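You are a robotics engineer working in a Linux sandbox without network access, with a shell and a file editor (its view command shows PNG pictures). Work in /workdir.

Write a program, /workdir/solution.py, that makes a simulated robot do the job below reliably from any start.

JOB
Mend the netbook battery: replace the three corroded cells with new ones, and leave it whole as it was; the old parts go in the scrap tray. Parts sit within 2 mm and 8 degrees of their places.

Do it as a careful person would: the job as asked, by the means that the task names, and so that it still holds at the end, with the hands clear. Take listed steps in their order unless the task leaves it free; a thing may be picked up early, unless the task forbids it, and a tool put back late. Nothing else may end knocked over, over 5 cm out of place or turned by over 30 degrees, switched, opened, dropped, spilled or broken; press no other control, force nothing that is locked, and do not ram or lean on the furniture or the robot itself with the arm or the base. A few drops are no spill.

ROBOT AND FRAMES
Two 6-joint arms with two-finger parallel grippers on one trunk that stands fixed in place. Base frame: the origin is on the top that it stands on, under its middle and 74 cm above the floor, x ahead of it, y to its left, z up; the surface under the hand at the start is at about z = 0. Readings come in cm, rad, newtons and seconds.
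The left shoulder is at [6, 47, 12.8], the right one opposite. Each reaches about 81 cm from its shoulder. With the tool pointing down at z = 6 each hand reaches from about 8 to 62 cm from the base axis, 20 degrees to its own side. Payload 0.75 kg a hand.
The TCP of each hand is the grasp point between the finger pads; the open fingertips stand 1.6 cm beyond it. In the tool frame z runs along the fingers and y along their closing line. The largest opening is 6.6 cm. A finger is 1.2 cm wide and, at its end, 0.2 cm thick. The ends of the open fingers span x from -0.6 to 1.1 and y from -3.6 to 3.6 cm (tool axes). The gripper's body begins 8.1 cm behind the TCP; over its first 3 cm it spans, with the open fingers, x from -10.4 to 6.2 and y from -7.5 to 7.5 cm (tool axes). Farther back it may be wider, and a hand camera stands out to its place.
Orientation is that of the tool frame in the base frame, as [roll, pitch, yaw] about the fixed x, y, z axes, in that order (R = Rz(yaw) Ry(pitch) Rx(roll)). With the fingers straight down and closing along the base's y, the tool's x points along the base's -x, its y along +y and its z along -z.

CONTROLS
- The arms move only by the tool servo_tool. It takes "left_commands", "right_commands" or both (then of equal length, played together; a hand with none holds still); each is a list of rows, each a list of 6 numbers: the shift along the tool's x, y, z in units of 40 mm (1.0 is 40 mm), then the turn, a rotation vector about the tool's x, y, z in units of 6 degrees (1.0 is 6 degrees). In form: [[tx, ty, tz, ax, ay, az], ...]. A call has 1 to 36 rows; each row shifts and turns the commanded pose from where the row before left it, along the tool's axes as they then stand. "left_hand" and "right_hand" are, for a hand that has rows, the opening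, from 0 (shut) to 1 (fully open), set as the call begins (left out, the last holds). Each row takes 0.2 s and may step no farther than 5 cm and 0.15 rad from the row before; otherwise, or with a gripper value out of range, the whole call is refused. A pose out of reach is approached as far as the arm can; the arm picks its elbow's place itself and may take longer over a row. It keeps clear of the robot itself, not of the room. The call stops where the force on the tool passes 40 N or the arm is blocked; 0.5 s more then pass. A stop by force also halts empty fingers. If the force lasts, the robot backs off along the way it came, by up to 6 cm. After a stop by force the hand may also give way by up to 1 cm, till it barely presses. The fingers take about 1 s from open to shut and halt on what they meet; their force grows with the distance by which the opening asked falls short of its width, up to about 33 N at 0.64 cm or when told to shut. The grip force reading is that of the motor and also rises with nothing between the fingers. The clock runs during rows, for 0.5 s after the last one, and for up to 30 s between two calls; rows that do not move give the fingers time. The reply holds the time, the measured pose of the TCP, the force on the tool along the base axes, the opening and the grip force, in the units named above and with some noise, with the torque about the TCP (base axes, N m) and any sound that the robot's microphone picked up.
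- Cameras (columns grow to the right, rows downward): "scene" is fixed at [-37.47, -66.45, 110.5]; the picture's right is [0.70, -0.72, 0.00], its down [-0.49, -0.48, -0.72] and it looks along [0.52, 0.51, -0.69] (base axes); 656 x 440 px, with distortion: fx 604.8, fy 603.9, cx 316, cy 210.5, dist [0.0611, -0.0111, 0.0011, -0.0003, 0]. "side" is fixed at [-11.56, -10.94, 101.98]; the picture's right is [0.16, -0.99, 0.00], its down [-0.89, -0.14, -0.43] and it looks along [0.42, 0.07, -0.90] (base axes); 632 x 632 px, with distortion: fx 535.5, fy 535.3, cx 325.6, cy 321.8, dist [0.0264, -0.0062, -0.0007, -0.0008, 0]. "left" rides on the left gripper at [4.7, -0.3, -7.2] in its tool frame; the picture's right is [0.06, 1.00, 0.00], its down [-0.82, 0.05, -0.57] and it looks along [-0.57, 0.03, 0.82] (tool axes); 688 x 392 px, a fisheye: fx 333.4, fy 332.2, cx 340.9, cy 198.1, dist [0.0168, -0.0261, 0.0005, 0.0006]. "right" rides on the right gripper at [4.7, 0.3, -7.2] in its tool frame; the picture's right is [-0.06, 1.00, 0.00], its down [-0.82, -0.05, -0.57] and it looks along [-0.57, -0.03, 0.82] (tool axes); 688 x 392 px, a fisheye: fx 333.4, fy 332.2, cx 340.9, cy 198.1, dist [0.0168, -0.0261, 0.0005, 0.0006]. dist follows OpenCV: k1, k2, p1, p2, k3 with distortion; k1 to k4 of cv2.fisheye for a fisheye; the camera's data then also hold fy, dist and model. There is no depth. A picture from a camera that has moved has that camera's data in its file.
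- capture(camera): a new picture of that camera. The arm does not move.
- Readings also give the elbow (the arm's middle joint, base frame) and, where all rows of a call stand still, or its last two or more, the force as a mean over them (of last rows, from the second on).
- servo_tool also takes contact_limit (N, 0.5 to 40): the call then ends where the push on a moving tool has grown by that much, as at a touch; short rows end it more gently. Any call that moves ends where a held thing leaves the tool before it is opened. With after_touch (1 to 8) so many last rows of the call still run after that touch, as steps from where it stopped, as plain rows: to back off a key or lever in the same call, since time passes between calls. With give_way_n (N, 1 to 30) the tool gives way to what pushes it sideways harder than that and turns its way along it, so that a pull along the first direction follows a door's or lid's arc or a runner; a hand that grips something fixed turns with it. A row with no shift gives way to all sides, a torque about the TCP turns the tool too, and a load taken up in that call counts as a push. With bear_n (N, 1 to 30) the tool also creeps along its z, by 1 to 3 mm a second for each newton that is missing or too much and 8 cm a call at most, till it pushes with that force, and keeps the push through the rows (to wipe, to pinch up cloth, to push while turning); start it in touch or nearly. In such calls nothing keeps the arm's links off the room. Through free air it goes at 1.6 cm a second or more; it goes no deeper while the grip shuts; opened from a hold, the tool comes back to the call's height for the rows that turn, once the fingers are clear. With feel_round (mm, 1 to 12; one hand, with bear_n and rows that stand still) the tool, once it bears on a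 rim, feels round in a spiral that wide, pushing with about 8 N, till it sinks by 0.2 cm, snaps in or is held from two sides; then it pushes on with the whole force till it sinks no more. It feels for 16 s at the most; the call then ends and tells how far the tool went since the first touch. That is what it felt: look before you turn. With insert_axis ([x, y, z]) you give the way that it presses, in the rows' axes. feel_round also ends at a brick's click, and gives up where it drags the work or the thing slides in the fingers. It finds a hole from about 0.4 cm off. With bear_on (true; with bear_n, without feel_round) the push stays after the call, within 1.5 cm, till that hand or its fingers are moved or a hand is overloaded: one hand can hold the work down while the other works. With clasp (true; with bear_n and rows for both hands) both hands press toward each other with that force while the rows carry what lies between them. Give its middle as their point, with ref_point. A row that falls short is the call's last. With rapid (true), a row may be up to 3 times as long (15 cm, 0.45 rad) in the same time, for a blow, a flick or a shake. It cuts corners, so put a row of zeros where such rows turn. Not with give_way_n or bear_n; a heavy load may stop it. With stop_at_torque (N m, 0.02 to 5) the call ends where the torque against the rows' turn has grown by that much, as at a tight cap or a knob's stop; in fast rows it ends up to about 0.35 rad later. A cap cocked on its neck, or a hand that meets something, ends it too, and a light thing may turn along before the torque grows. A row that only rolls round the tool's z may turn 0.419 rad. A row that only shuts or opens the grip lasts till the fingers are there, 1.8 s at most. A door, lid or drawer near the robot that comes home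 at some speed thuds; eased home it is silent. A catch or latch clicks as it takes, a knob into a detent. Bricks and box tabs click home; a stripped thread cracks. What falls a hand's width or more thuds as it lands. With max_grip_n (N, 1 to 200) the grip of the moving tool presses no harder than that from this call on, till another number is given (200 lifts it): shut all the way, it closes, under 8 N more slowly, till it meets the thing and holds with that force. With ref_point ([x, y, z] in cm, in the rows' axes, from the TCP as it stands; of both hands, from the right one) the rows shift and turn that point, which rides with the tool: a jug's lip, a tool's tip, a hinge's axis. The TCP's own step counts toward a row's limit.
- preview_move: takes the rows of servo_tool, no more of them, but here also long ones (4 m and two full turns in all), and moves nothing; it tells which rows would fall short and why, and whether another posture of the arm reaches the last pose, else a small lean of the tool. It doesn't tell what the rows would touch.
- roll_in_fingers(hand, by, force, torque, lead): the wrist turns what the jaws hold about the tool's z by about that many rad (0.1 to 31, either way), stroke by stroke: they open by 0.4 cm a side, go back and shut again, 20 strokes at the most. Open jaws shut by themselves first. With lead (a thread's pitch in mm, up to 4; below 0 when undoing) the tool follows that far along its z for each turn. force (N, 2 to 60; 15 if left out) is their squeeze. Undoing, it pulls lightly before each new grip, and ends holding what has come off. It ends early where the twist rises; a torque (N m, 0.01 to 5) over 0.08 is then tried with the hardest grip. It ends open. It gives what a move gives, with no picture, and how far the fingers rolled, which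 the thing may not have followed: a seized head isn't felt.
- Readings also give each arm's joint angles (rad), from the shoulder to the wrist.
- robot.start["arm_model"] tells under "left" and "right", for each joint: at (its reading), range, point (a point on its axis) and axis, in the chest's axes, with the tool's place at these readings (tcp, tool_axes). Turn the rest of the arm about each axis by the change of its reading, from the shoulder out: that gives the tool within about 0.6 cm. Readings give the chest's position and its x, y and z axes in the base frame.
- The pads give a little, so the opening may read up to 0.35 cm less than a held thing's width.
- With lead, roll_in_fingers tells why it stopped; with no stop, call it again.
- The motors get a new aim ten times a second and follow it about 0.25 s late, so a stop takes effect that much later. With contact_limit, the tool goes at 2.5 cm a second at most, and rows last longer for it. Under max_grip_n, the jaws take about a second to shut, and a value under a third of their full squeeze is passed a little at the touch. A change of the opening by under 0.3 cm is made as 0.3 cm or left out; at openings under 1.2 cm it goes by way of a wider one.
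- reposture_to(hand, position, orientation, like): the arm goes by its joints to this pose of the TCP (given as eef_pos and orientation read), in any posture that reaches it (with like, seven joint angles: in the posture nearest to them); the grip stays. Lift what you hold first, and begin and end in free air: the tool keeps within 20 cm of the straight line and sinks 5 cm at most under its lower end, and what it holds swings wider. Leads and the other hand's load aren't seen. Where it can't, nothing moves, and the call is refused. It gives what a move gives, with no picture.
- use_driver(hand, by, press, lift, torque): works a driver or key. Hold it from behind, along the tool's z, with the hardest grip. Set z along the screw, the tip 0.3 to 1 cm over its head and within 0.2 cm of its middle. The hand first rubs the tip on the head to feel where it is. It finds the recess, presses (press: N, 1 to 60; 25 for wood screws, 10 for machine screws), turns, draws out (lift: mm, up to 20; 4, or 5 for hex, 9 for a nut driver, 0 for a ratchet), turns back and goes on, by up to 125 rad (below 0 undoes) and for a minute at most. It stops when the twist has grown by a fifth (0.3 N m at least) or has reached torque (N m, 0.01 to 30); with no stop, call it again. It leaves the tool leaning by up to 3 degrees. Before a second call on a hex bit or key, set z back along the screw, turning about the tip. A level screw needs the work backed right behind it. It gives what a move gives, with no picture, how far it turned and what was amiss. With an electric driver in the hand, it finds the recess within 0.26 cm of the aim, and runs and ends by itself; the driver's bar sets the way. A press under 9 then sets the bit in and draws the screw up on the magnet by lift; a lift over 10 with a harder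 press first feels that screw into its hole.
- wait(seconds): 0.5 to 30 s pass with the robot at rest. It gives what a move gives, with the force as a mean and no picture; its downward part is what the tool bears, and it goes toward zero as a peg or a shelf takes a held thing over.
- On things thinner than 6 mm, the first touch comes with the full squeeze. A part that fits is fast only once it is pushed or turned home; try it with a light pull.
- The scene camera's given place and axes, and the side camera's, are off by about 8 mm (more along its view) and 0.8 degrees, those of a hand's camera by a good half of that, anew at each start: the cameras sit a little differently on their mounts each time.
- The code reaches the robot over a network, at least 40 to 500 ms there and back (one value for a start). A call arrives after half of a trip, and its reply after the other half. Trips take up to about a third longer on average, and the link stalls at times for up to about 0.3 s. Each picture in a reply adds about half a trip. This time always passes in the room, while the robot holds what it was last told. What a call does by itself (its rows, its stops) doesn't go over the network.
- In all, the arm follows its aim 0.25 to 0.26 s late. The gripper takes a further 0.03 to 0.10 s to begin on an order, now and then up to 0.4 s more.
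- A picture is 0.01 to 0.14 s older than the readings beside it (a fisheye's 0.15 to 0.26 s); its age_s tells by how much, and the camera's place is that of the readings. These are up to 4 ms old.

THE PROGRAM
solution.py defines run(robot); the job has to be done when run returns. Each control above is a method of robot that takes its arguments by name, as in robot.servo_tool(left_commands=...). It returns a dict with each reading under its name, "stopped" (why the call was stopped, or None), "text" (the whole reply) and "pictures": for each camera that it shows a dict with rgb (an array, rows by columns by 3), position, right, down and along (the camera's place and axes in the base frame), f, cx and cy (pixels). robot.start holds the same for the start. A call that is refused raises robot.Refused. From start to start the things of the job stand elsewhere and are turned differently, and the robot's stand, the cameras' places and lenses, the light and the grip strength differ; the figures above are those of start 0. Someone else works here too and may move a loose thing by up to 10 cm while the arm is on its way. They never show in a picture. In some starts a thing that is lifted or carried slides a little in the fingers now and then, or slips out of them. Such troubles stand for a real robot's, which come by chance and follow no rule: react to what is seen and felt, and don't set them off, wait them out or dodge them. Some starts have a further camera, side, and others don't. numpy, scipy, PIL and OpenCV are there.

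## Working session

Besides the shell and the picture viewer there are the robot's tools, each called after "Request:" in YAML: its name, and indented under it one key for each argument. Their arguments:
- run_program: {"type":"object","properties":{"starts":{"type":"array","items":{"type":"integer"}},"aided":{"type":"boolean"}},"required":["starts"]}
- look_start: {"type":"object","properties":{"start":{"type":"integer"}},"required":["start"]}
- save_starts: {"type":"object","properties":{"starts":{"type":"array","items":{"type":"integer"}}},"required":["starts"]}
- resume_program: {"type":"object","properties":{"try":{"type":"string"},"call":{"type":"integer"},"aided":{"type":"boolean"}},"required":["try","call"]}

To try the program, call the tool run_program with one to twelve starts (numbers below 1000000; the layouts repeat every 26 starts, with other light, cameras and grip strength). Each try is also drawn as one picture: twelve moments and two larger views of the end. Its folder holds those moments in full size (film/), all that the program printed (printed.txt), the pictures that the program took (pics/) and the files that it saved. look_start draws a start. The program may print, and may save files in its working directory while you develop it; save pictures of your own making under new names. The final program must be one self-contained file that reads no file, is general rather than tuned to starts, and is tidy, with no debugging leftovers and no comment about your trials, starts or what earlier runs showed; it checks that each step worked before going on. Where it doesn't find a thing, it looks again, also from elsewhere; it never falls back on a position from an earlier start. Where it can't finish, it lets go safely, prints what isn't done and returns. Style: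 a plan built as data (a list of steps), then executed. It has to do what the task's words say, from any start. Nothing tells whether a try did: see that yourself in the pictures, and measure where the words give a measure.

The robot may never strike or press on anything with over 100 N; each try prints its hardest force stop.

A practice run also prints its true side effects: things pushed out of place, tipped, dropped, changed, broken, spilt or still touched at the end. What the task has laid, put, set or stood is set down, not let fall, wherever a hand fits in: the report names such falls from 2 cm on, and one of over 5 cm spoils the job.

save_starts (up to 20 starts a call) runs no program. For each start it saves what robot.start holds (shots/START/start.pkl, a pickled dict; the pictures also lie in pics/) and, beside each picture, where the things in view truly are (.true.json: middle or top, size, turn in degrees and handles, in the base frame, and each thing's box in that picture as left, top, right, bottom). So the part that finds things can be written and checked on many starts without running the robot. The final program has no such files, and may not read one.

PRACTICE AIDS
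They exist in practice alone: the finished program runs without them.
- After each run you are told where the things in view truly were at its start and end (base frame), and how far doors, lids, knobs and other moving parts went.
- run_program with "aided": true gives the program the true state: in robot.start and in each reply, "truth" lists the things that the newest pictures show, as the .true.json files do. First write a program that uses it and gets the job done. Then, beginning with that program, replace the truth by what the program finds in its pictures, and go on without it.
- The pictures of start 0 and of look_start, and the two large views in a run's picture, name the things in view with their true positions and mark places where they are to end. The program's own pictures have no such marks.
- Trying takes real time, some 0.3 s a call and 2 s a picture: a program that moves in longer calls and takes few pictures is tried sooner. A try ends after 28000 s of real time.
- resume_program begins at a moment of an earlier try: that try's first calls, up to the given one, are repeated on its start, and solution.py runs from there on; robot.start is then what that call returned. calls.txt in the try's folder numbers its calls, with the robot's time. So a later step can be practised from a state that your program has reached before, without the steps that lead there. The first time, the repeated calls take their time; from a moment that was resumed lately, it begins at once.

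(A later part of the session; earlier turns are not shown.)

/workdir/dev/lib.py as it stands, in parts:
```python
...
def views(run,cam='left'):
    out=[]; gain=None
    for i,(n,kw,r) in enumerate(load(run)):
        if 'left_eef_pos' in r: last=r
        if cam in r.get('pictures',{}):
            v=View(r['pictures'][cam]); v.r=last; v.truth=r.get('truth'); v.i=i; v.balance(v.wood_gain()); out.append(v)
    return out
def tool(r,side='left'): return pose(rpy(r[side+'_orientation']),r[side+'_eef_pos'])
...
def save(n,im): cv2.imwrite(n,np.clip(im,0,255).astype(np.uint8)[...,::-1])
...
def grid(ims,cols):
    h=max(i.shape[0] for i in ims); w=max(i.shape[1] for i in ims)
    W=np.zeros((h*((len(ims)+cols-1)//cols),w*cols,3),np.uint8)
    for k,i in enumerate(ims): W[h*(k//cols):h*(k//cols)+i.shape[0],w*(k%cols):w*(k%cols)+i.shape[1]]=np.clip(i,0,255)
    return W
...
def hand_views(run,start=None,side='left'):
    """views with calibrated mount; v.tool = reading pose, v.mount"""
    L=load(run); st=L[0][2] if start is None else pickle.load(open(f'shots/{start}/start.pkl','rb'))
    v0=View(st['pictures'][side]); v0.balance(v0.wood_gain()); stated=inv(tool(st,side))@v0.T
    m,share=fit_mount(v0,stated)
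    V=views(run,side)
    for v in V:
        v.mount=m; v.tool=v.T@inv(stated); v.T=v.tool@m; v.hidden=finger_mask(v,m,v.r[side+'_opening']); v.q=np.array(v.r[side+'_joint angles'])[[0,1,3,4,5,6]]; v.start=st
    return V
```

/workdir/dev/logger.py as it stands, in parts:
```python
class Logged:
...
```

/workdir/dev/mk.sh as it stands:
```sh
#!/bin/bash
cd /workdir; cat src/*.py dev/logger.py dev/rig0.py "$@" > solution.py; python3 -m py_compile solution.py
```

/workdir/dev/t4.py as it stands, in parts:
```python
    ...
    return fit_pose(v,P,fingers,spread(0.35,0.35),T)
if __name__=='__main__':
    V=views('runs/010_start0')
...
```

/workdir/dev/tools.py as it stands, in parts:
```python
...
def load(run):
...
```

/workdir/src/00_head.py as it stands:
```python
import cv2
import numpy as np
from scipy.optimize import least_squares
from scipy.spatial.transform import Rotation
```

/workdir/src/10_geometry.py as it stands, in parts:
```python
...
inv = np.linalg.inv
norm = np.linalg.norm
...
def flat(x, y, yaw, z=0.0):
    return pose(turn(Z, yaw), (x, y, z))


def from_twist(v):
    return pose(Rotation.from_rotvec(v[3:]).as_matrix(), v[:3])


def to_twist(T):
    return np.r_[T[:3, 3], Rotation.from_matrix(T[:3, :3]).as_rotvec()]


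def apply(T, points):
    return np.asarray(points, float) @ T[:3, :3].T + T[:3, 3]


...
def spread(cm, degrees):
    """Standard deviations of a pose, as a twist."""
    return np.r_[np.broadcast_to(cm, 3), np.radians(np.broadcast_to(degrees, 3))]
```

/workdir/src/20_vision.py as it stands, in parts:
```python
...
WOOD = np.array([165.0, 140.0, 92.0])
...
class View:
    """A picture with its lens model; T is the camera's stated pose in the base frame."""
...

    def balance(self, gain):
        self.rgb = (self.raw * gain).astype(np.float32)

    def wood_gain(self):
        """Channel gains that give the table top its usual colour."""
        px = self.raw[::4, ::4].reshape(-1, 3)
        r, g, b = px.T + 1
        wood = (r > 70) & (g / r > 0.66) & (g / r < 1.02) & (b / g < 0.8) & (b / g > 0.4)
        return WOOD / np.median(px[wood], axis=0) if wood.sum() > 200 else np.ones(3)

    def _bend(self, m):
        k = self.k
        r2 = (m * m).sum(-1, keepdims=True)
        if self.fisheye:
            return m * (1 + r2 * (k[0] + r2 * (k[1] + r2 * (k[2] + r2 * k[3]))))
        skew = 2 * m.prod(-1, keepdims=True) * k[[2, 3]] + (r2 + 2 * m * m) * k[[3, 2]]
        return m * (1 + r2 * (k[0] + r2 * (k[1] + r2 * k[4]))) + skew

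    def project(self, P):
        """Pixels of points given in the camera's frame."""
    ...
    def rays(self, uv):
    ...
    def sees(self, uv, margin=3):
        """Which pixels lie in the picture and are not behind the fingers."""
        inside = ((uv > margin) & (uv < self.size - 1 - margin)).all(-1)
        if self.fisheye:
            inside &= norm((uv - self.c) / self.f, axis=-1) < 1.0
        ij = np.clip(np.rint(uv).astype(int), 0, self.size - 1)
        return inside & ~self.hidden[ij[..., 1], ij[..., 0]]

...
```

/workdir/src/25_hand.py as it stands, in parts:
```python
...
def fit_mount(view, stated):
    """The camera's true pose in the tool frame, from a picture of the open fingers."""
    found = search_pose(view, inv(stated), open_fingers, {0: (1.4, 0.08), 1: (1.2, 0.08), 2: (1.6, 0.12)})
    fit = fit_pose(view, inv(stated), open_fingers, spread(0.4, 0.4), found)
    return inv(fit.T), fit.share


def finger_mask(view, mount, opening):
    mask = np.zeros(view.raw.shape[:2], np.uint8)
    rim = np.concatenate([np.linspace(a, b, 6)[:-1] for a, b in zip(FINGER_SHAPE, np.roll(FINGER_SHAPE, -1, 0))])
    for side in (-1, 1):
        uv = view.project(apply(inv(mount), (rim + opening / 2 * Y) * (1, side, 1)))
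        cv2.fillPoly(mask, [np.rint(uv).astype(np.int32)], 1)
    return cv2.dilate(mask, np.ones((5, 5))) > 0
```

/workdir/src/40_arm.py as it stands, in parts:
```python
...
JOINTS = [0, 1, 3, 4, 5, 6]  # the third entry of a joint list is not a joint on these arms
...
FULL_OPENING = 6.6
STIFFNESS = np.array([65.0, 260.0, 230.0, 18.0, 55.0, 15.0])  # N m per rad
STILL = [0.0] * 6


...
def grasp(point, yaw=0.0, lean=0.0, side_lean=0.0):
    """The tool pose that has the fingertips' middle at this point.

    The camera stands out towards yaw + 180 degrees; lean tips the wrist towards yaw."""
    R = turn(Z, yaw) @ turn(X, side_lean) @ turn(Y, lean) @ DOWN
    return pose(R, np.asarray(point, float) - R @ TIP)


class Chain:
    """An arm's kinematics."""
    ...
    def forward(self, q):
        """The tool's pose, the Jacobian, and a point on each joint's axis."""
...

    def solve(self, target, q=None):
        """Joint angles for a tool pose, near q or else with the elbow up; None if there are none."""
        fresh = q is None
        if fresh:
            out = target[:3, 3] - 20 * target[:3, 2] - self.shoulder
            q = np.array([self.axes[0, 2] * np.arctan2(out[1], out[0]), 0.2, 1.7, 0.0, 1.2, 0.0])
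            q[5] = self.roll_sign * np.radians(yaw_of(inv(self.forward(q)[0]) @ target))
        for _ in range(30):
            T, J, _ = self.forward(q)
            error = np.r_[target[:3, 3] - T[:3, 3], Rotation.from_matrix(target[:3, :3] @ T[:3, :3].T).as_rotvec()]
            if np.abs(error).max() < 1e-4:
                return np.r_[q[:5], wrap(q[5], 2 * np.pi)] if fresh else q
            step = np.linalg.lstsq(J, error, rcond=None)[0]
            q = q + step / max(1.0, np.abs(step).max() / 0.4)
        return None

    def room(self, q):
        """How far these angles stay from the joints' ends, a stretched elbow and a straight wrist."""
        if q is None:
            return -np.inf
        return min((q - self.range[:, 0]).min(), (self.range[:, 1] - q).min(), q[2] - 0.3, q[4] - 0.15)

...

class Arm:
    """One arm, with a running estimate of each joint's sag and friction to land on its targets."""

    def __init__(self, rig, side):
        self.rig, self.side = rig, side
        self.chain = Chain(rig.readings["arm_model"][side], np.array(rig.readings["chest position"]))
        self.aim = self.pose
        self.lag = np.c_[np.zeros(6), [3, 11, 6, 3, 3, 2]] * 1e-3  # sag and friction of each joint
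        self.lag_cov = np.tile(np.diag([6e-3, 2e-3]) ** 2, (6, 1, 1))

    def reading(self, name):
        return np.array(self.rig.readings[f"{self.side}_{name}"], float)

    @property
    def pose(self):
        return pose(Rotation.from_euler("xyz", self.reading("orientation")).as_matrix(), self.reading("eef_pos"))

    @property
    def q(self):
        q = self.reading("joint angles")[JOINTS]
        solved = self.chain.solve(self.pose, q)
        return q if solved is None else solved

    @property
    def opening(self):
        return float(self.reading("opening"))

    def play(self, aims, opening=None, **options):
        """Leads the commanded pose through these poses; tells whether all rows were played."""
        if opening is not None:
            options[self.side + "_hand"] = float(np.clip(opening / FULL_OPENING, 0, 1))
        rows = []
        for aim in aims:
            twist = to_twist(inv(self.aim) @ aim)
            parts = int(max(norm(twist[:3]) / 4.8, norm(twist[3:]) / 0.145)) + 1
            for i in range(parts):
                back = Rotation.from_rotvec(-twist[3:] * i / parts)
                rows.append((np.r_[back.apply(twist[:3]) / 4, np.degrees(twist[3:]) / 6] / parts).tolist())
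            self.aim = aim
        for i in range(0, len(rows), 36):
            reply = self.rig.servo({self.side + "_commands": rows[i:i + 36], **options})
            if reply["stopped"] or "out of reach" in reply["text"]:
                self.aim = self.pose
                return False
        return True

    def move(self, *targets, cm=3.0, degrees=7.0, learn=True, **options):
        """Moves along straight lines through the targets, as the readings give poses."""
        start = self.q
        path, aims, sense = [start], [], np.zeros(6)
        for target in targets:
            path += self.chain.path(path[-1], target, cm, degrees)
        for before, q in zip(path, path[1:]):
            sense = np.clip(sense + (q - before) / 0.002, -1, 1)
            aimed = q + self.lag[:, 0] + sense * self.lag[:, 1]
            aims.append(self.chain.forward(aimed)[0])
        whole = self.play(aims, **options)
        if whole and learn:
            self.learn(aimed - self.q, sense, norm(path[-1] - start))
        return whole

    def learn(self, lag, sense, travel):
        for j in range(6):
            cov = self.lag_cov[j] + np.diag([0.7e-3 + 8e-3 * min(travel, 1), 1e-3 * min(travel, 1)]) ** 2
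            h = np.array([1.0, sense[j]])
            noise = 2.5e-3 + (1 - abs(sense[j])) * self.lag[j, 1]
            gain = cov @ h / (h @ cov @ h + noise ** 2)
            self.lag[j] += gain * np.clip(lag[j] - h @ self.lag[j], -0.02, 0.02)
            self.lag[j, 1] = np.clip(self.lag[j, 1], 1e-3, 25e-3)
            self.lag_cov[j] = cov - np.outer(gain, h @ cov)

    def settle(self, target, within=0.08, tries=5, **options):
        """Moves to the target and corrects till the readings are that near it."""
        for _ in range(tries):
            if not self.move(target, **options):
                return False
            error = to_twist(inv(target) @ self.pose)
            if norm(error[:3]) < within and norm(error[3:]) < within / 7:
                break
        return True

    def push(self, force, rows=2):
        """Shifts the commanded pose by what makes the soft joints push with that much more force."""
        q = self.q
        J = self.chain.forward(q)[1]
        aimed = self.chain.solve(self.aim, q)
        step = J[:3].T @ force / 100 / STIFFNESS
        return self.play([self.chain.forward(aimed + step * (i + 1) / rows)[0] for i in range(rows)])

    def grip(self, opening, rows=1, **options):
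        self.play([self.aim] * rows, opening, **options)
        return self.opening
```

View /workdir/view/a.png

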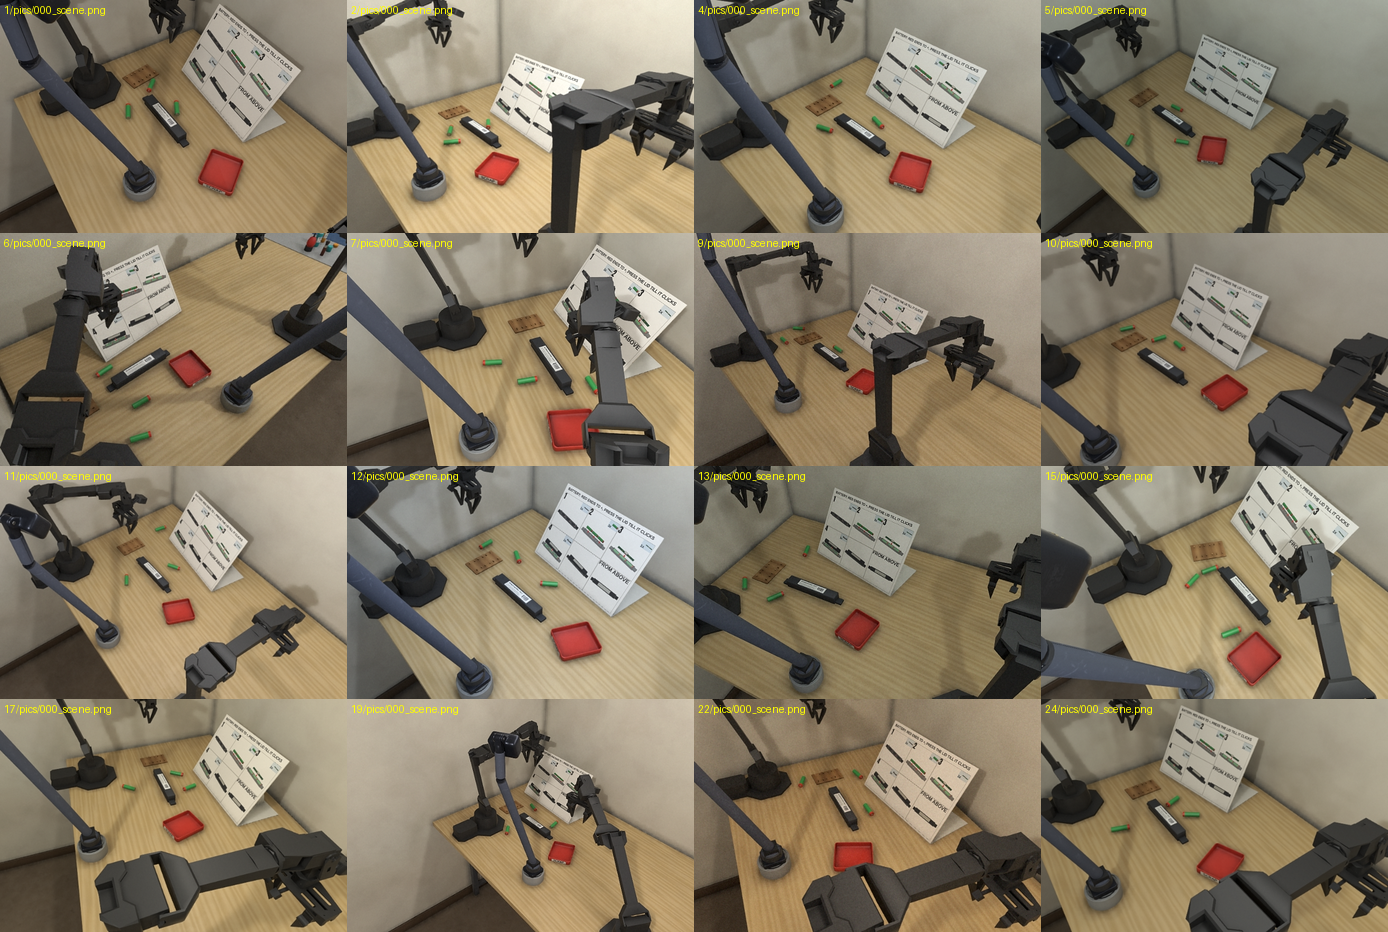

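```bash
cd /workdir; python3 - <<'E'
s=open('/workdir/src/40_arm.py').read()
s=s.replace('''    def solve(self, target, q=None):''','''    def corrected(self, errors):
        """This chain with an offset in each joint and a twist at the tool."""
        chain = copy.copy(self)
        chain.zero, chain.tool = self.zero - errors[:6], self.tool @ from_twist(errors[6:12])
        return chain

    def solve(self, target, q=None):''')
i=s.index('class Arm:')
s=s[:i]+'''class Arm:
    """One arm and its camera.

    motors is the chain as the readings give it, body the chain as it truly is. A running estimate of
    each joint's sag and friction lets a move land on its target."""

    def __init__(self, robot, readings, side):
        self.robot, self.readings, self.side = robot, readings, side
        self.motors = self.body = Chain(readings["arm_model"][side], np.array(readings["chest position"]))
        self.aim = self.read_pose
        self.lag = np.c_[np.zeros(6), [2, 12, 9, 3, 4, 3]] * 1e-3
        self.lag_cov = np.tile(np.diag([6e-3, 1.5e-3]) ** 2, (6, 1, 1))
        self.stated_mount = self.mount = inv(self.read_pose) @ View(readings["pictures"][side]).T
        self.gain = np.ones(3)
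        self.heard = ""

    def reading(self, name):
        return np.array(self.readings[f"{self.side}_{name}"], float)

    @property
    def read_pose(self):
        return pose(Rotation.from_euler("xyz", self.reading("orientation")).as_matrix(), self.reading("eef_pos"))

    def angles(self, read_pose):
        q = self.reading("joint angles")[JOINTS]
        solved = self.motors.solve(read_pose, q)
        return q if solved is None else solved

    @property
    def q(self):
        return self.angles(self.read_pose)

    @property
    def pose(self):
        return self.body.forward(self.q)[0]

    @property
    def opening(self):
        return float(self.reading("opening"))

    def reaches(self, *targets, margin=0.08):
        return all(self.body.room(self.body.solve(target)) > margin for target in targets)

    def play(self, aims, opening=None, **options):
        """Leads the commanded pose through these poses; tells whether all rows were played."""
        if opening is not None:
            options[self.side + "_hand"] = float(np.clip(opening / FULL_OPENING, 0, 1))
        rows = []
        for aim in aims:
            twist = to_twist(inv(self.aim) @ aim)
            parts = int(max(norm(twist[:3]) / 4.8, norm(twist[3:]) / 0.145)) + 1
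            for i in range(parts):
                back = Rotation.from_rotvec(-twist[3:] * i / parts)
                row = np.r_[back.apply(twist[:3]) / 4, np.degrees(twist[3:]) / 6] / parts
                rows.append(np.round(row, 7).tolist())
            self.aim = aim
        for i in range(0, len(rows), 36):
            reply = self.robot.servo_tool(**{self.side + "_commands": rows[i:i + 36]}, **options)
            self.readings.update(reply)
            self.heard += " ".join(text for text in reply["text"].splitlines() if text.startswith("heard"))
            if reply["stopped"] or "out of reach" in reply["text"]:
                self.aim = self.read_pose
                return False
        return True

    def move(self, *targets, cm=3.0, degrees=7.0, rest=2, free=True, **options):
        """Moves along straight lines through the targets; free says that nothing is touched on the way."""
        path, aims, sense = [self.q], [], np.zeros(6)
        for target in targets:
            path += self.body.path(path[-1], target, cm, degrees)
        for before, q in zip(path, path[1:]):
            sense = np.clip(sense + (q - before) / 0.002, -1, 1)
            aimed = q + self.lag[:, 0] + sense * self.lag[:, 1]
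            aims.append(self.motors.forward(aimed)[0])
        whole = self.play(aims + aims[-1:] * rest, **options)
        if whole and free:
            self.learn(aimed - self.q, sense, min(norm(path[-1] - path[0]), 1.0))
        return whole

    def learn(self, lag, sense, travel):
        for j in range(6):
            cov = self.lag_cov[j] + np.diag([0.7e-3 + 8e-3 * travel, 0.5e-3 * travel]) ** 2
            h = np.array([1.0, sense[j]])
            noise = 2.5e-3 + (1 - abs(sense[j])) * self.lag[j, 1]
            gain = cov @ h / (h @ cov @ h + noise ** 2)
            self.lag[j] += gain * np.clip(lag[j] - h @ self.lag[j], -0.02, 0.02)
            self.lag[j, 1] = np.clip(self.lag[j, 1], 1e-3, 25e-3)
            self.lag_cov[j] = cov - np.outer(gain, h @ cov)

    def push(self, force, rows=2):
        """Shifts the commanded pose by what makes the soft joints push with that much more force."""
        q = self.q
        step = self.body.forward(q)[1][:3].T @ force / 100 / STIFFNESS
        aimed = self.angles(self.aim)
        return self.play([self.motors.forward(aimed + step * (i + 1) / rows)[0] for i in range(rows)])

    def grip(self, opening, rows=1, **options):
        self.play([self.aim] * rows, opening, **options)
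        return self.opening

    def look(self):
        return self.view_of(self.robot.capture(camera=self.side)["pictures"][self.side])

    def view_of(self, picture):
        view = View(picture)
        view.q = self.angles(view.T @ inv(self.stated_mount))
        self.place(view)
        view.hidden = finger_mask(view, self.mount, self.opening)
        self.gain = view.balance(self.gain)
        return view

    def place(self, view):
        view.tool = self.body.forward(view.q)[0]
        view.T = view.tool @ self.mount

    def calibrate(self, sightings, place, known):
        """Finds the arm's errors from (view, fit) pairs of one thing that lies flat at about this place.

        Returns the thing's place and how badly the pairs agree, in standard deviations."""
        scale = np.r_[np.radians([1, 1, 1, 3, 3, 3]), spread(0.1, 0.3), np.array([1, 1, 2]) * (0.1 if known else 5)]
        weights = [np.linalg.cholesky(inv(fit.cov + np.diag(spread(0.03, 0.08) ** 2))).T for _, fit in sightings]

        def misfit(x):
            body, back = self.motors.corrected(x * scale), inv(place @ flat(*(x * scale)[12:]))
            return np.concatenate([x] + [w @ to_twist(back @ body.forward(view.q)[0] @ self.mount @ fit.T)
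                                         for w, (view, fit) in zip(weights, sightings)])

        x = least_squares(misfit, np.zeros(15)).x
        self.body = self.motors.corrected(x * scale)
        return place @ flat(*(x * scale)[12:]), np.sqrt(np.mean(misfit(x)[15:] ** 2))
'''
s=s.replace("STILL = [0.0] * 6\n","")
open('/workdir/src/40_arm.py','w').write(s)
s=open('/workdir/src/00_head.py').read()
open('/workdir/src/00_head.py','w').write("import copy\n\n"+s)
s=open('/workdir/src/20_vision.py').read()
i=s.index('    def balance(self, gain):'); j=s.index('    def _bend')
s=s[:i]+'''    def balance(self, gain=np.ones(3)):
        """Gives the table top its usual colour; keeps the gain given where too little of it shows."""
        v, u = np.mgrid[2:self.size[1]:8, 2:self.size[0]:8]
        uv = np.stack([u, v], -1)
        downward = self.rays(uv) @ self.T[2, :3] < -0.6
        px = self.raw[v, u][downward & self.sees(uv)]
        r, g, b = px.T + 1
        wood = (r > 60) & (g / r > 0.62) & (g / r < 1.04) & (b / g < 0.84) & (b / g > 0.36)
        if wood.sum() > 150:
            gain = WOOD / np.median(px[wood], axis=0)
        self.rgb = (self.raw * gain).astype(np.float32)
        return gain

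'''+s[j:]
open('/workdir/src/20_vision.py','w').write(s)
s=open('/workdir/dev/lib.py').read()
s=s.replace("v.balance(v.wood_gain())","v.balance()").replace("v0.balance(v0.wood_gain())","v0.balance()")
open('/workdir/dev/lib.py','w').write(s)
E
cat > dev/rig0.py <<'E'
import pickle
np.set_printoptions(precision=2, suppress=True, linewidth=160)
def deg(v): return np.r_[v[:3], np.degrees(v[3:])]
def thing(r, name):
    return [t for t in r['truth'] if t['name'] == name]
E
cat > dev/e11.py <<'E'
def run(robot):
    robot = Logged(robot); rd = dict(robot.start); L, R = Arm(robot, rd, 'left'), Arm(robot, rd, 'right')
    c = np.array(thing(robot.start, 'battery case')[0]['centre']); c[2] = 0
    R.move(grasp((28, -34, 22), 0))
    for y, lean in [(44, -10), (32, 0), (20, 5), (12, 20), (8, 38)]:
        if not L.move(grasp((26, y, 23), 90, lean)): print('stop', y, rd['text'][-200:])
        L.look()
    for d, yaw, lean in [((0, -6, 14), 90, 20), ((-4, 0, 14), 0, 5), ((0, 8, 7), -90, 0), ((0, -9, 6), 90, 0)]:
        if yaw == 90 and lean == 0: L.move(grasp(c + (-2, 0, 10), 0, 0), rest=0)
        if not L.move(grasp(c + d, yaw, lean)): print('stop', d, rd['text'][-200:])
        L.look()
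E
dev/mk.sh dev/e11.py
```

```text
(no output)
```

Request:
run_program:
  starts: [27,28,32,33,37,40,42,45]
  aided: true

```text
start 27: the program ran to its end; ended at 30 s after 20 calls; force stops 0; side effects: none; picture: runs/013_start27/film.png
truly, at the start (base frame, cm): green cell middle [25.7, 35.4, 0.9], turned -139.0 degrees; green cell middle [27.4, 20.0, 0.9], turned 59.0 degrees; green cell middle [11.5, 28.5, 0.9], turned 61.0 degrees; battery lid middle [20.6, 18.0, 2.2], turned -90.0 degrees; scrap tray top [23.5, -10.0, 0.4], turned -59.0 degrees; cell rest middle [25.4, 43.0, 0.7], turned -82.0 degrees; battery leaflet middle [49.1, 15.0, 13.3], turned -95.0 degrees; battery case middle [20.6, 18.0, 1.4], turned -90.0 degrees; scrap tray middle [23.5, -10.0, 1.2], turned -59.0 degrees
truly, at the end (base frame, cm): green cell middle [25.7, 35.4, 0.9], turned -139.0 degrees; green cell middle [27.4, 20.0, 0.9], turned 59.0 degrees; green cell middle [11.5, 28.5, 0.9], turned 61.0 degrees; battery lid middle [20.6, 18.0, 2.2], turned -90.0 degrees; scrap tray top [23.5, -10.0, 0.4], turned -59.0 degrees; battery case middle [20.6, 18.0, 1.4], turned -90.0 degrees; scrap tray middle [23.5, -10.0, 1.2], turned -59.0 degrees; battery leaflet middle [49.1, 15.0, 13.3], turned -95.0 degrees; cell rest middle [25.4, 43.0, 0.7], turned -82.0 degrees

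start 28: the program ran to its end; ended at 38 s after 20 calls; force stops 0; side effects: none; picture: runs/013_start28/film.png
truly, at the start (base frame, cm): green cell middle [37.5, 20.9, 0.9], turned -126.0 degrees; green cell middle [18.3, 18.5, 0.9], turned -30.0 degrees; green cell middle [22.1, 26.7, 0.9], turned 52.0 degrees; battery lid middle [30.6, 18.0, 2.2], turned -90.0 degrees; scrap tray top [21.7, -6.1, 0.4], turned -67.0 degrees; cell rest middle [32.6, 41.5, 0.7], turned -90.0 degrees; battery case middle [30.6, 18.0, 1.4], turned -90.0 degrees
truly, at the end (base frame, cm): green cell middle [37.5, 20.9, 0.9], turned -126.0 degrees; green cell middle [18.3, 18.5, 0.9], turned -30.0 degrees; green cell middle [22.1, 26.7, 0.9], turned 52.0 degrees; battery lid middle [30.6, 18.0, 2.2], turned -90.0 degrees; scrap tray top [21.7, -6.1, 0.4], turned -67.0 degrees; battery case middle [30.6, 18.0, 1.4], turned -90.0 degrees; scrap tray middle [21.7, -6.1, 1.2], turned -67.0 degrees; battery leaflet middle [53.7, 9.4, 13.3], turned -95.0 degrees; cell rest middle [32.6, 41.5, 0.7], turned -90.0 degrees

start 32: the program ran to its end; ended at 33 s after 20 calls; force stops 0; side effects: none; picture: runs/013_start32/film.png
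truly, at the start (base frame, cm): green cell middle [38.3, 28.7, 0.9], turned 94.0 degrees; green cell middle [19.1, 25.5, 0.9], turned -96.0 degrees; green cell middle [9.6, 32.4, 0.9], turned -112.0 degrees; battery lid middle [30.6, 18.0, 2.2], turned -90.0 degrees; scrap tray top [19.0, 3.5, 0.4], turned -96.0 degrees; cell rest middle [32.6, 41.5, 0.7], turned -90.0 degrees; battery case middle [30.6, 18.0, 1.4], turned -90.0 degrees
truly, at the end (base frame, cm): green cell middle [38.3, 28.7, 0.9], turned 94.0 degrees; green cell middle [19.1, 25.5, 0.9], turned -96.0 degrees; green cell middle [9.6, 32.4, 0.9], turned -112.0 degrees; battery lid middle [30.6, 18.0, 2.2], turned -90.0 degrees; scrap tray top [19.0, 3.5, 0.4], turned -96.0 degrees; battery case middle [30.6, 18.0, 1.4], turned -90.0 degrees; scrap tray middle [19.0, 3.5, 1.2], turned -96.0 degrees; battery leaflet middle [53.1, 6.0, 13.3], turned -85.0 degrees; cell rest middle [32.6, 41.5, 0.7], turned -90.0 degrees

start 33: the program ran to its end; ended at 35 s after 20 calls; force stops 0; side effects: none; picture: runs/013_start33/film.png
truly, at the start (base frame, cm): green cell middle [12.5, 25.7, 0.9], turned 161.0 degrees; green cell middle [20.4, 14.0, 0.9], turned -10.0 degrees; green cell middle [38.7, 4.5, 0.9], turned -95.0 degrees; battery lid middle [30.6, 18.0, 2.2], turned -90.0 degrees; scrap tray top [24.7, -6.5, 0.4], turned -108.0 degrees; cell rest middle [32.6, 41.5, 0.7], turned -90.0 degrees; battery leaflet middle [56.2, 24.0, 13.3], turned -91.0 degrees; battery case middle [30.6, 18.0, 1.4], turned -90.0 degrees
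truly, at the end (base frame, cm): green cell middle [12.5, 25.7, 0.9], turned 161.0 degrees; green cell middle [20.4, 14.0, 0.9], turned -10.0 degrees; green cell middle [38.7, 4.5, 0.9], turned -95.0 degrees; battery lid middle [30.6, 18.0, 2.2], turned -90.0 degrees; scrap tray top [24.7, -6.5, 0.4], turned -108.0 degrees; battery case middle [30.6, 18.0, 1.4], turned -90.0 degrees; scrap tray middle [24.7, -6.5, 1.2], turned -108.0 degrees; battery leaflet middle [56.2, 24.0, 13.3], turned -91.0 degrees; cell rest middle [32.6, 41.5, 0.7], turned -90.0 degrees

start 37: the program ran to its end; ended at 35 s after 20 calls; force stops 0; side effects: none; picture: runs/013_start37/film.png
truly, at the start (base frame, cm): green cell middle [46.9, 15.6, 0.9], turned -61.0 degrees; green cell middle [22.9, 22.3, 0.9], turned 57.0 degrees; green cell middle [58.6, 43.3, 0.9], turned -10.0 degrees; battery lid middle [35.6, 18.0, 2.2], turned -90.0 degrees; scrap tray top [31.8, -7.3, 0.4], turned -114.0 degrees; cell rest middle [37.6, 41.5, 0.7], turned -90.0 degrees; battery case middle [35.6, 18.0, 1.4], turned -90.0 degrees; battery leaflet middle [64.3, 12.0, 13.3], turned -98.0 degrees; scrap tray middle [31.8, -7.3, 1.2], turned -114.0 degrees
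truly, at the end (base frame, cm): green cell middle [46.9, 15.6, 0.9], turned -61.0 degrees; green cell middle [22.9, 22.3, 0.9], turned 57.0 degrees; green cell middle [58.6, 43.3, 0.9], turned -10.0 degrees; battery lid middle [35.6, 18.0, 2.2], turned -90.0 degrees; scrap tray top [31.8, -7.3, 0.4], turned -114.0 degrees; battery case middle [35.6, 18.0, 1.4], turned -90.0 degrees; scrap tray middle [31.8, -7.3, 1.2], turned -114.0 degrees; battery leaflet middle [64.3, 12.0, 13.3], turned -98.0 degrees; cell rest middle [37.6, 41.5, 0.7], turned -90.0 degrees

start 40: the program ran to its end; ended at 39 s after 20 calls; force stops 0; side effects: none; picture: runs/013_start40/film.png
truly, at the start (base frame, cm): green cell middle [23.7, 37.1, 0.9], turned -159.0 degrees; green cell middle [46.3, 10.9, 0.9], turned 86.0 degrees; green cell middle [42.6, 24.9, 0.9], turned 42.0 degrees; battery lid middle [35.6, 18.0, 2.2], turned -90.0 degrees; scrap tray top [42.4, -9.4, 0.4], turned -76.0 degrees; scrap tray middle [42.4, -9.4, 1.2], turned -76.0 degrees; battery case middle [35.6, 18.0, 1.4], turned -90.0 degrees; cell rest middle [37.6, 41.5, 0.7], turned -90.0 degrees; battery leaflet middle [66.3, 20.8, 13.3], turned -90.0 degrees
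truly, at the end (base frame, cm): green cell middle [23.7, 37.1, 0.9], turned -159.0 degrees; green cell middle [46.3, 10.9, 0.9], turned 86.0 degrees; green cell middle [42.6, 24.9, 0.9], turned 42.0 degrees; battery lid middle [35.6, 18.0, 2.2], turned -90.0 degrees; scrap tray top [42.4, -9.4, 0.4], turned -76.0 degrees; battery case middle [35.6, 18.0, 1.4], turned -90.0 degrees; scrap tray middle [42.4, -9.4, 1.2], turned -76.0 degrees; battery leaflet middle [66.3, 20.8, 13.3], turned -90.0 degrees; cell rest middle [37.6, 41.5, 0.7], turned -90.0 degrees

start 42: the program ran to its end; ended at 29 s after 20 calls; force stops 0; side effects: none; picture: runs/013_start42/film.png
truly, at the start (base frame, cm): green cell middle [33.4, 24.2, 0.9], turned 54.0 degrees; green cell middle [4.5, 27.1, 0.9], turned -2.0 degrees; green cell middle [40.5, 44.1, 0.9], turned -45.0 degrees; battery lid middle [25.6, 18.0, 2.2], turned -90.0 degrees; scrap tray top [28.0, -10.9, 0.4], turned -116.0 degrees; cell rest middle [27.6, 41.5, 0.7], turned -90.0 degrees; battery leaflet middle [56.5, 18.0, 13.3], turned -90.0 degrees; battery case middle [25.6, 18.0, 1.4], turned -90.0 degrees; scrap tray middle [28.0, -10.9, 1.2], turned -116.0 degrees
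truly, at the end (base frame, cm): green cell middle [33.4, 24.2, 0.9], turned 54.0 degrees; green cell middle [4.5, 27.1, 0.9], turned -2.0 degrees; green cell middle [40.5, 44.1, 0.9], turned -45.0 degrees; battery lid middle [25.6, 18.0, 2.2], turned -90.0 degrees; scrap tray top [28.0, -10.9, 0.4], turned -116.0 degrees; battery case middle [25.6, 18.0, 1.4], turned -90.0 degrees; scrap tray middle [28.0, -10.9, 1.2], turned -116.0 degrees; battery leaflet middle [56.5, 18.0, 13.3], turned -90.0 degrees; cell rest middle [27.6, 41.5, 0.7], turned -90.0 degrees

start 45: the program ran to its end; ended at 40 s after 20 calls; force stops 0; side effects: none; picture: runs/013_start45/film.png
truly, at the start (base frame, cm): green cell middle [37.3, 42.1, 0.9], turned -106.0 degrees; green cell middle [11.5, 34.3, 0.9], turned -135.0 degrees; green cell middle [34.9, 22.1, 0.9], turned 14.0 degrees; battery lid middle [25.6, 28.0, 2.2], turned -90.0 degrees; scrap tray top [21.4, 2.7, 0.4], turned -59.0 degrees; battery leaflet middle [52.9, 38.2, 13.3], turned -94.0 degrees; cell rest middle [27.6, 51.5, 0.7], turned -90.0 degrees; battery case middle [25.6, 28.0, 1.4], turned -90.0 degrees
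truly, at the end (base frame, cm): green cell middle [37.3, 42.1, 0.9], turned -106.0 degrees; green cell middle [11.5, 34.3, 0.9], turned -135.0 degrees; green cell middle [34.9, 22.1, 0.9], turned 14.0 degrees; battery lid middle [25.6, 28.0, 2.2], turned -90.0 degrees; scrap tray top [21.4, 2.7, 0.4], turned -59.0 degrees; battery case middle [25.6, 28.0, 1.4], turned -90.0 degrees; scrap tray middle [21.4, 2.7, 1.2], turned -59.0 degrees; battery leaflet middle [52.9, 38.2, 13.3], turned -94.0 degrees; cell rest middle [27.6, 51.5, 0.7], turned -90.0 degrees
```

```bash
cd /workdir; cat >> dev/lib.py <<'E'
def replay(run,side='left'):
    """Arm with fitted mount and its views from a log"""
    L=load(run); rd=dict(L[0][2]); A=Arm(None,rd,side)
    A.mount,share=fit_mount(bal(View(rd['pictures'][side])),A.stated_mount); V=[]; TR={}
    for i,(n,kw,r) in enumerate(L):
        for t in r.get('truth',[]):
            p=t.get('centre')
            if p and i: TR[(t['name'],round(p[0]),round(p[1]))]=t
        if n!='capture': rd.update(r)
        elif side in r['pictures']: v=A.view_of(r['pictures'][side]); v.i=i; v.truth=r.get('truth'); v.opening=A.opening; V.append(v)
    return A,V,list(TR.values())
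def bal(v): v.balance(); return v
E
cat > dev/t15.py <<'E'
from lib import *
ims=[]
for s in (27,37,45):
    A,V,TR=replay(f'runs/013_start{s}'); print(A.gain)
    ims+=[cv2.resize(v.rgb,None,fx=.4,fy=.4,interpolation=cv2.INTER_AREA) for v in V[:5]]
save('view/a.png',grid(ims,5))
E
python3 dev/t15.py
```

```text
[1.028 0.979 0.868]
[0.943 0.927 0.868]
[1.078 1.094 1.057]
```

View /workdir/view/a.png

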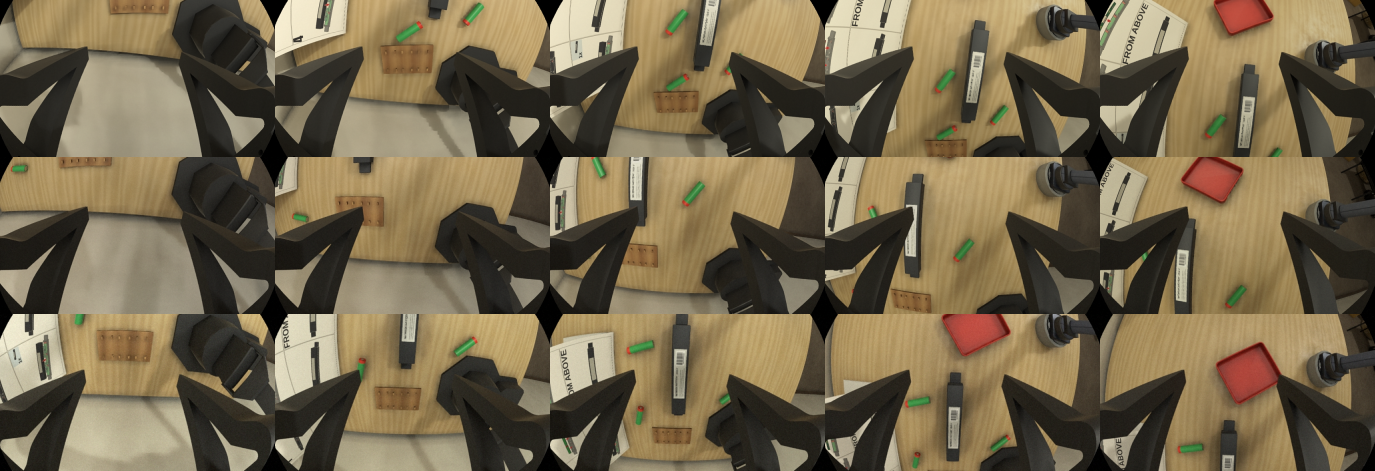

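```bash
cd /workdir; cat > src/50_table.py <<'E'
# ---------------------------------------------------------------- finding things on the table

GRID = 0.25  # cm per cell of a map
TABLE = np.array([[-4.0, -28.0], [72.0, 68.0]])  # the part of the table that is mapped
COLOURS = ("wood", "dark", "white", "green", "red", "brown")


def colour_classes(rgb):
    """One layer for each of COLOURS; a pixel may belong to none."""
    r, g, b = np.moveaxis(cv2.GaussianBlur(rgb, (0, 0), 0.8) + 1, -1, 0)
    green = (g > 1.16 * r) & (g > 1.1 * b) & (g - r > 10)
    red = (g < 0.5 * r) & (b > 0.55 * g) & (r > 60)
    grey = (b > 0.74 * r) & ~green
    wood = (g > 0.765 * r) & (g < 0.95 * r) & (b > 0.4 * r) & ~grey & (r > 60)
    brown = (g < 0.765 * r) & ~red & ~grey & (r > 40)
    dark = (grey & (g < 100)) | ((r < 45) & ~green)
    return np.stack([wood, dark, grey & (g >= 100), green, red, brown], -1).astype(np.float32)


def grid_points(area, z):
    x, y = np.meshgrid(*(np.arange(lo, hi, GRID) for lo, hi in area.T), indexing="ij")
    return np.stack([x, y, np.full_like(x, z)], -1)


def top_view(view, area, z):
    """The picture's colour classes laid on a level plane, and how sharply each place is seen."""
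    P = apply(inv(view.T), grid_points(area, z))
    uv = view.project(P)
    seen = view.sees(uv) & (P[..., 2] > 0)
    layers = colour_classes(view.rgb)
    maps = np.dstack([cv2.remap(layers[..., i:i + 3], *np.float32(np.moveaxis(uv, -1, 0)), cv2.INTER_LINEAR)
                      for i in (0, 3)])
    return maps * seen[..., None], seen * (view.T[2, 3] - z) / norm(P, axis=-1) ** 3
E
cat > dev/t16.py <<'E'
from lib import *
PAL=np.array([(200,170,110),(0,0,0),(255,255,255),(0,200,0),(255,0,0),(130,60,0)],float)
def paint(m): return m@PAL+(1-m.sum(-1,keepdims=True))*np.array([90,90,255])
if __name__=='__main__':
    ims=[]
    for s in (27,28,32,33,37,40,42,45):
        A,V,TR=replay(f'runs/013_start{s}')
        ms=[top_view(v,TABLE,0.9) for v in V[:5]]
        w=np.array([m[1] for m in ms]); b=w.argmax(0); M=np.take_along_axis(np.array([m[0] for m in ms]),b[None,...,None],0)[0]
        ims.append(paint(M)[::-1,::-1])
    save('view/a.png',cv2.resize(grid(ims,4),None,fx=.9,fy=.9,interpolation=cv2.INTER_AREA))
E
python3 dev/t16.py
```

```text
(no output)
```

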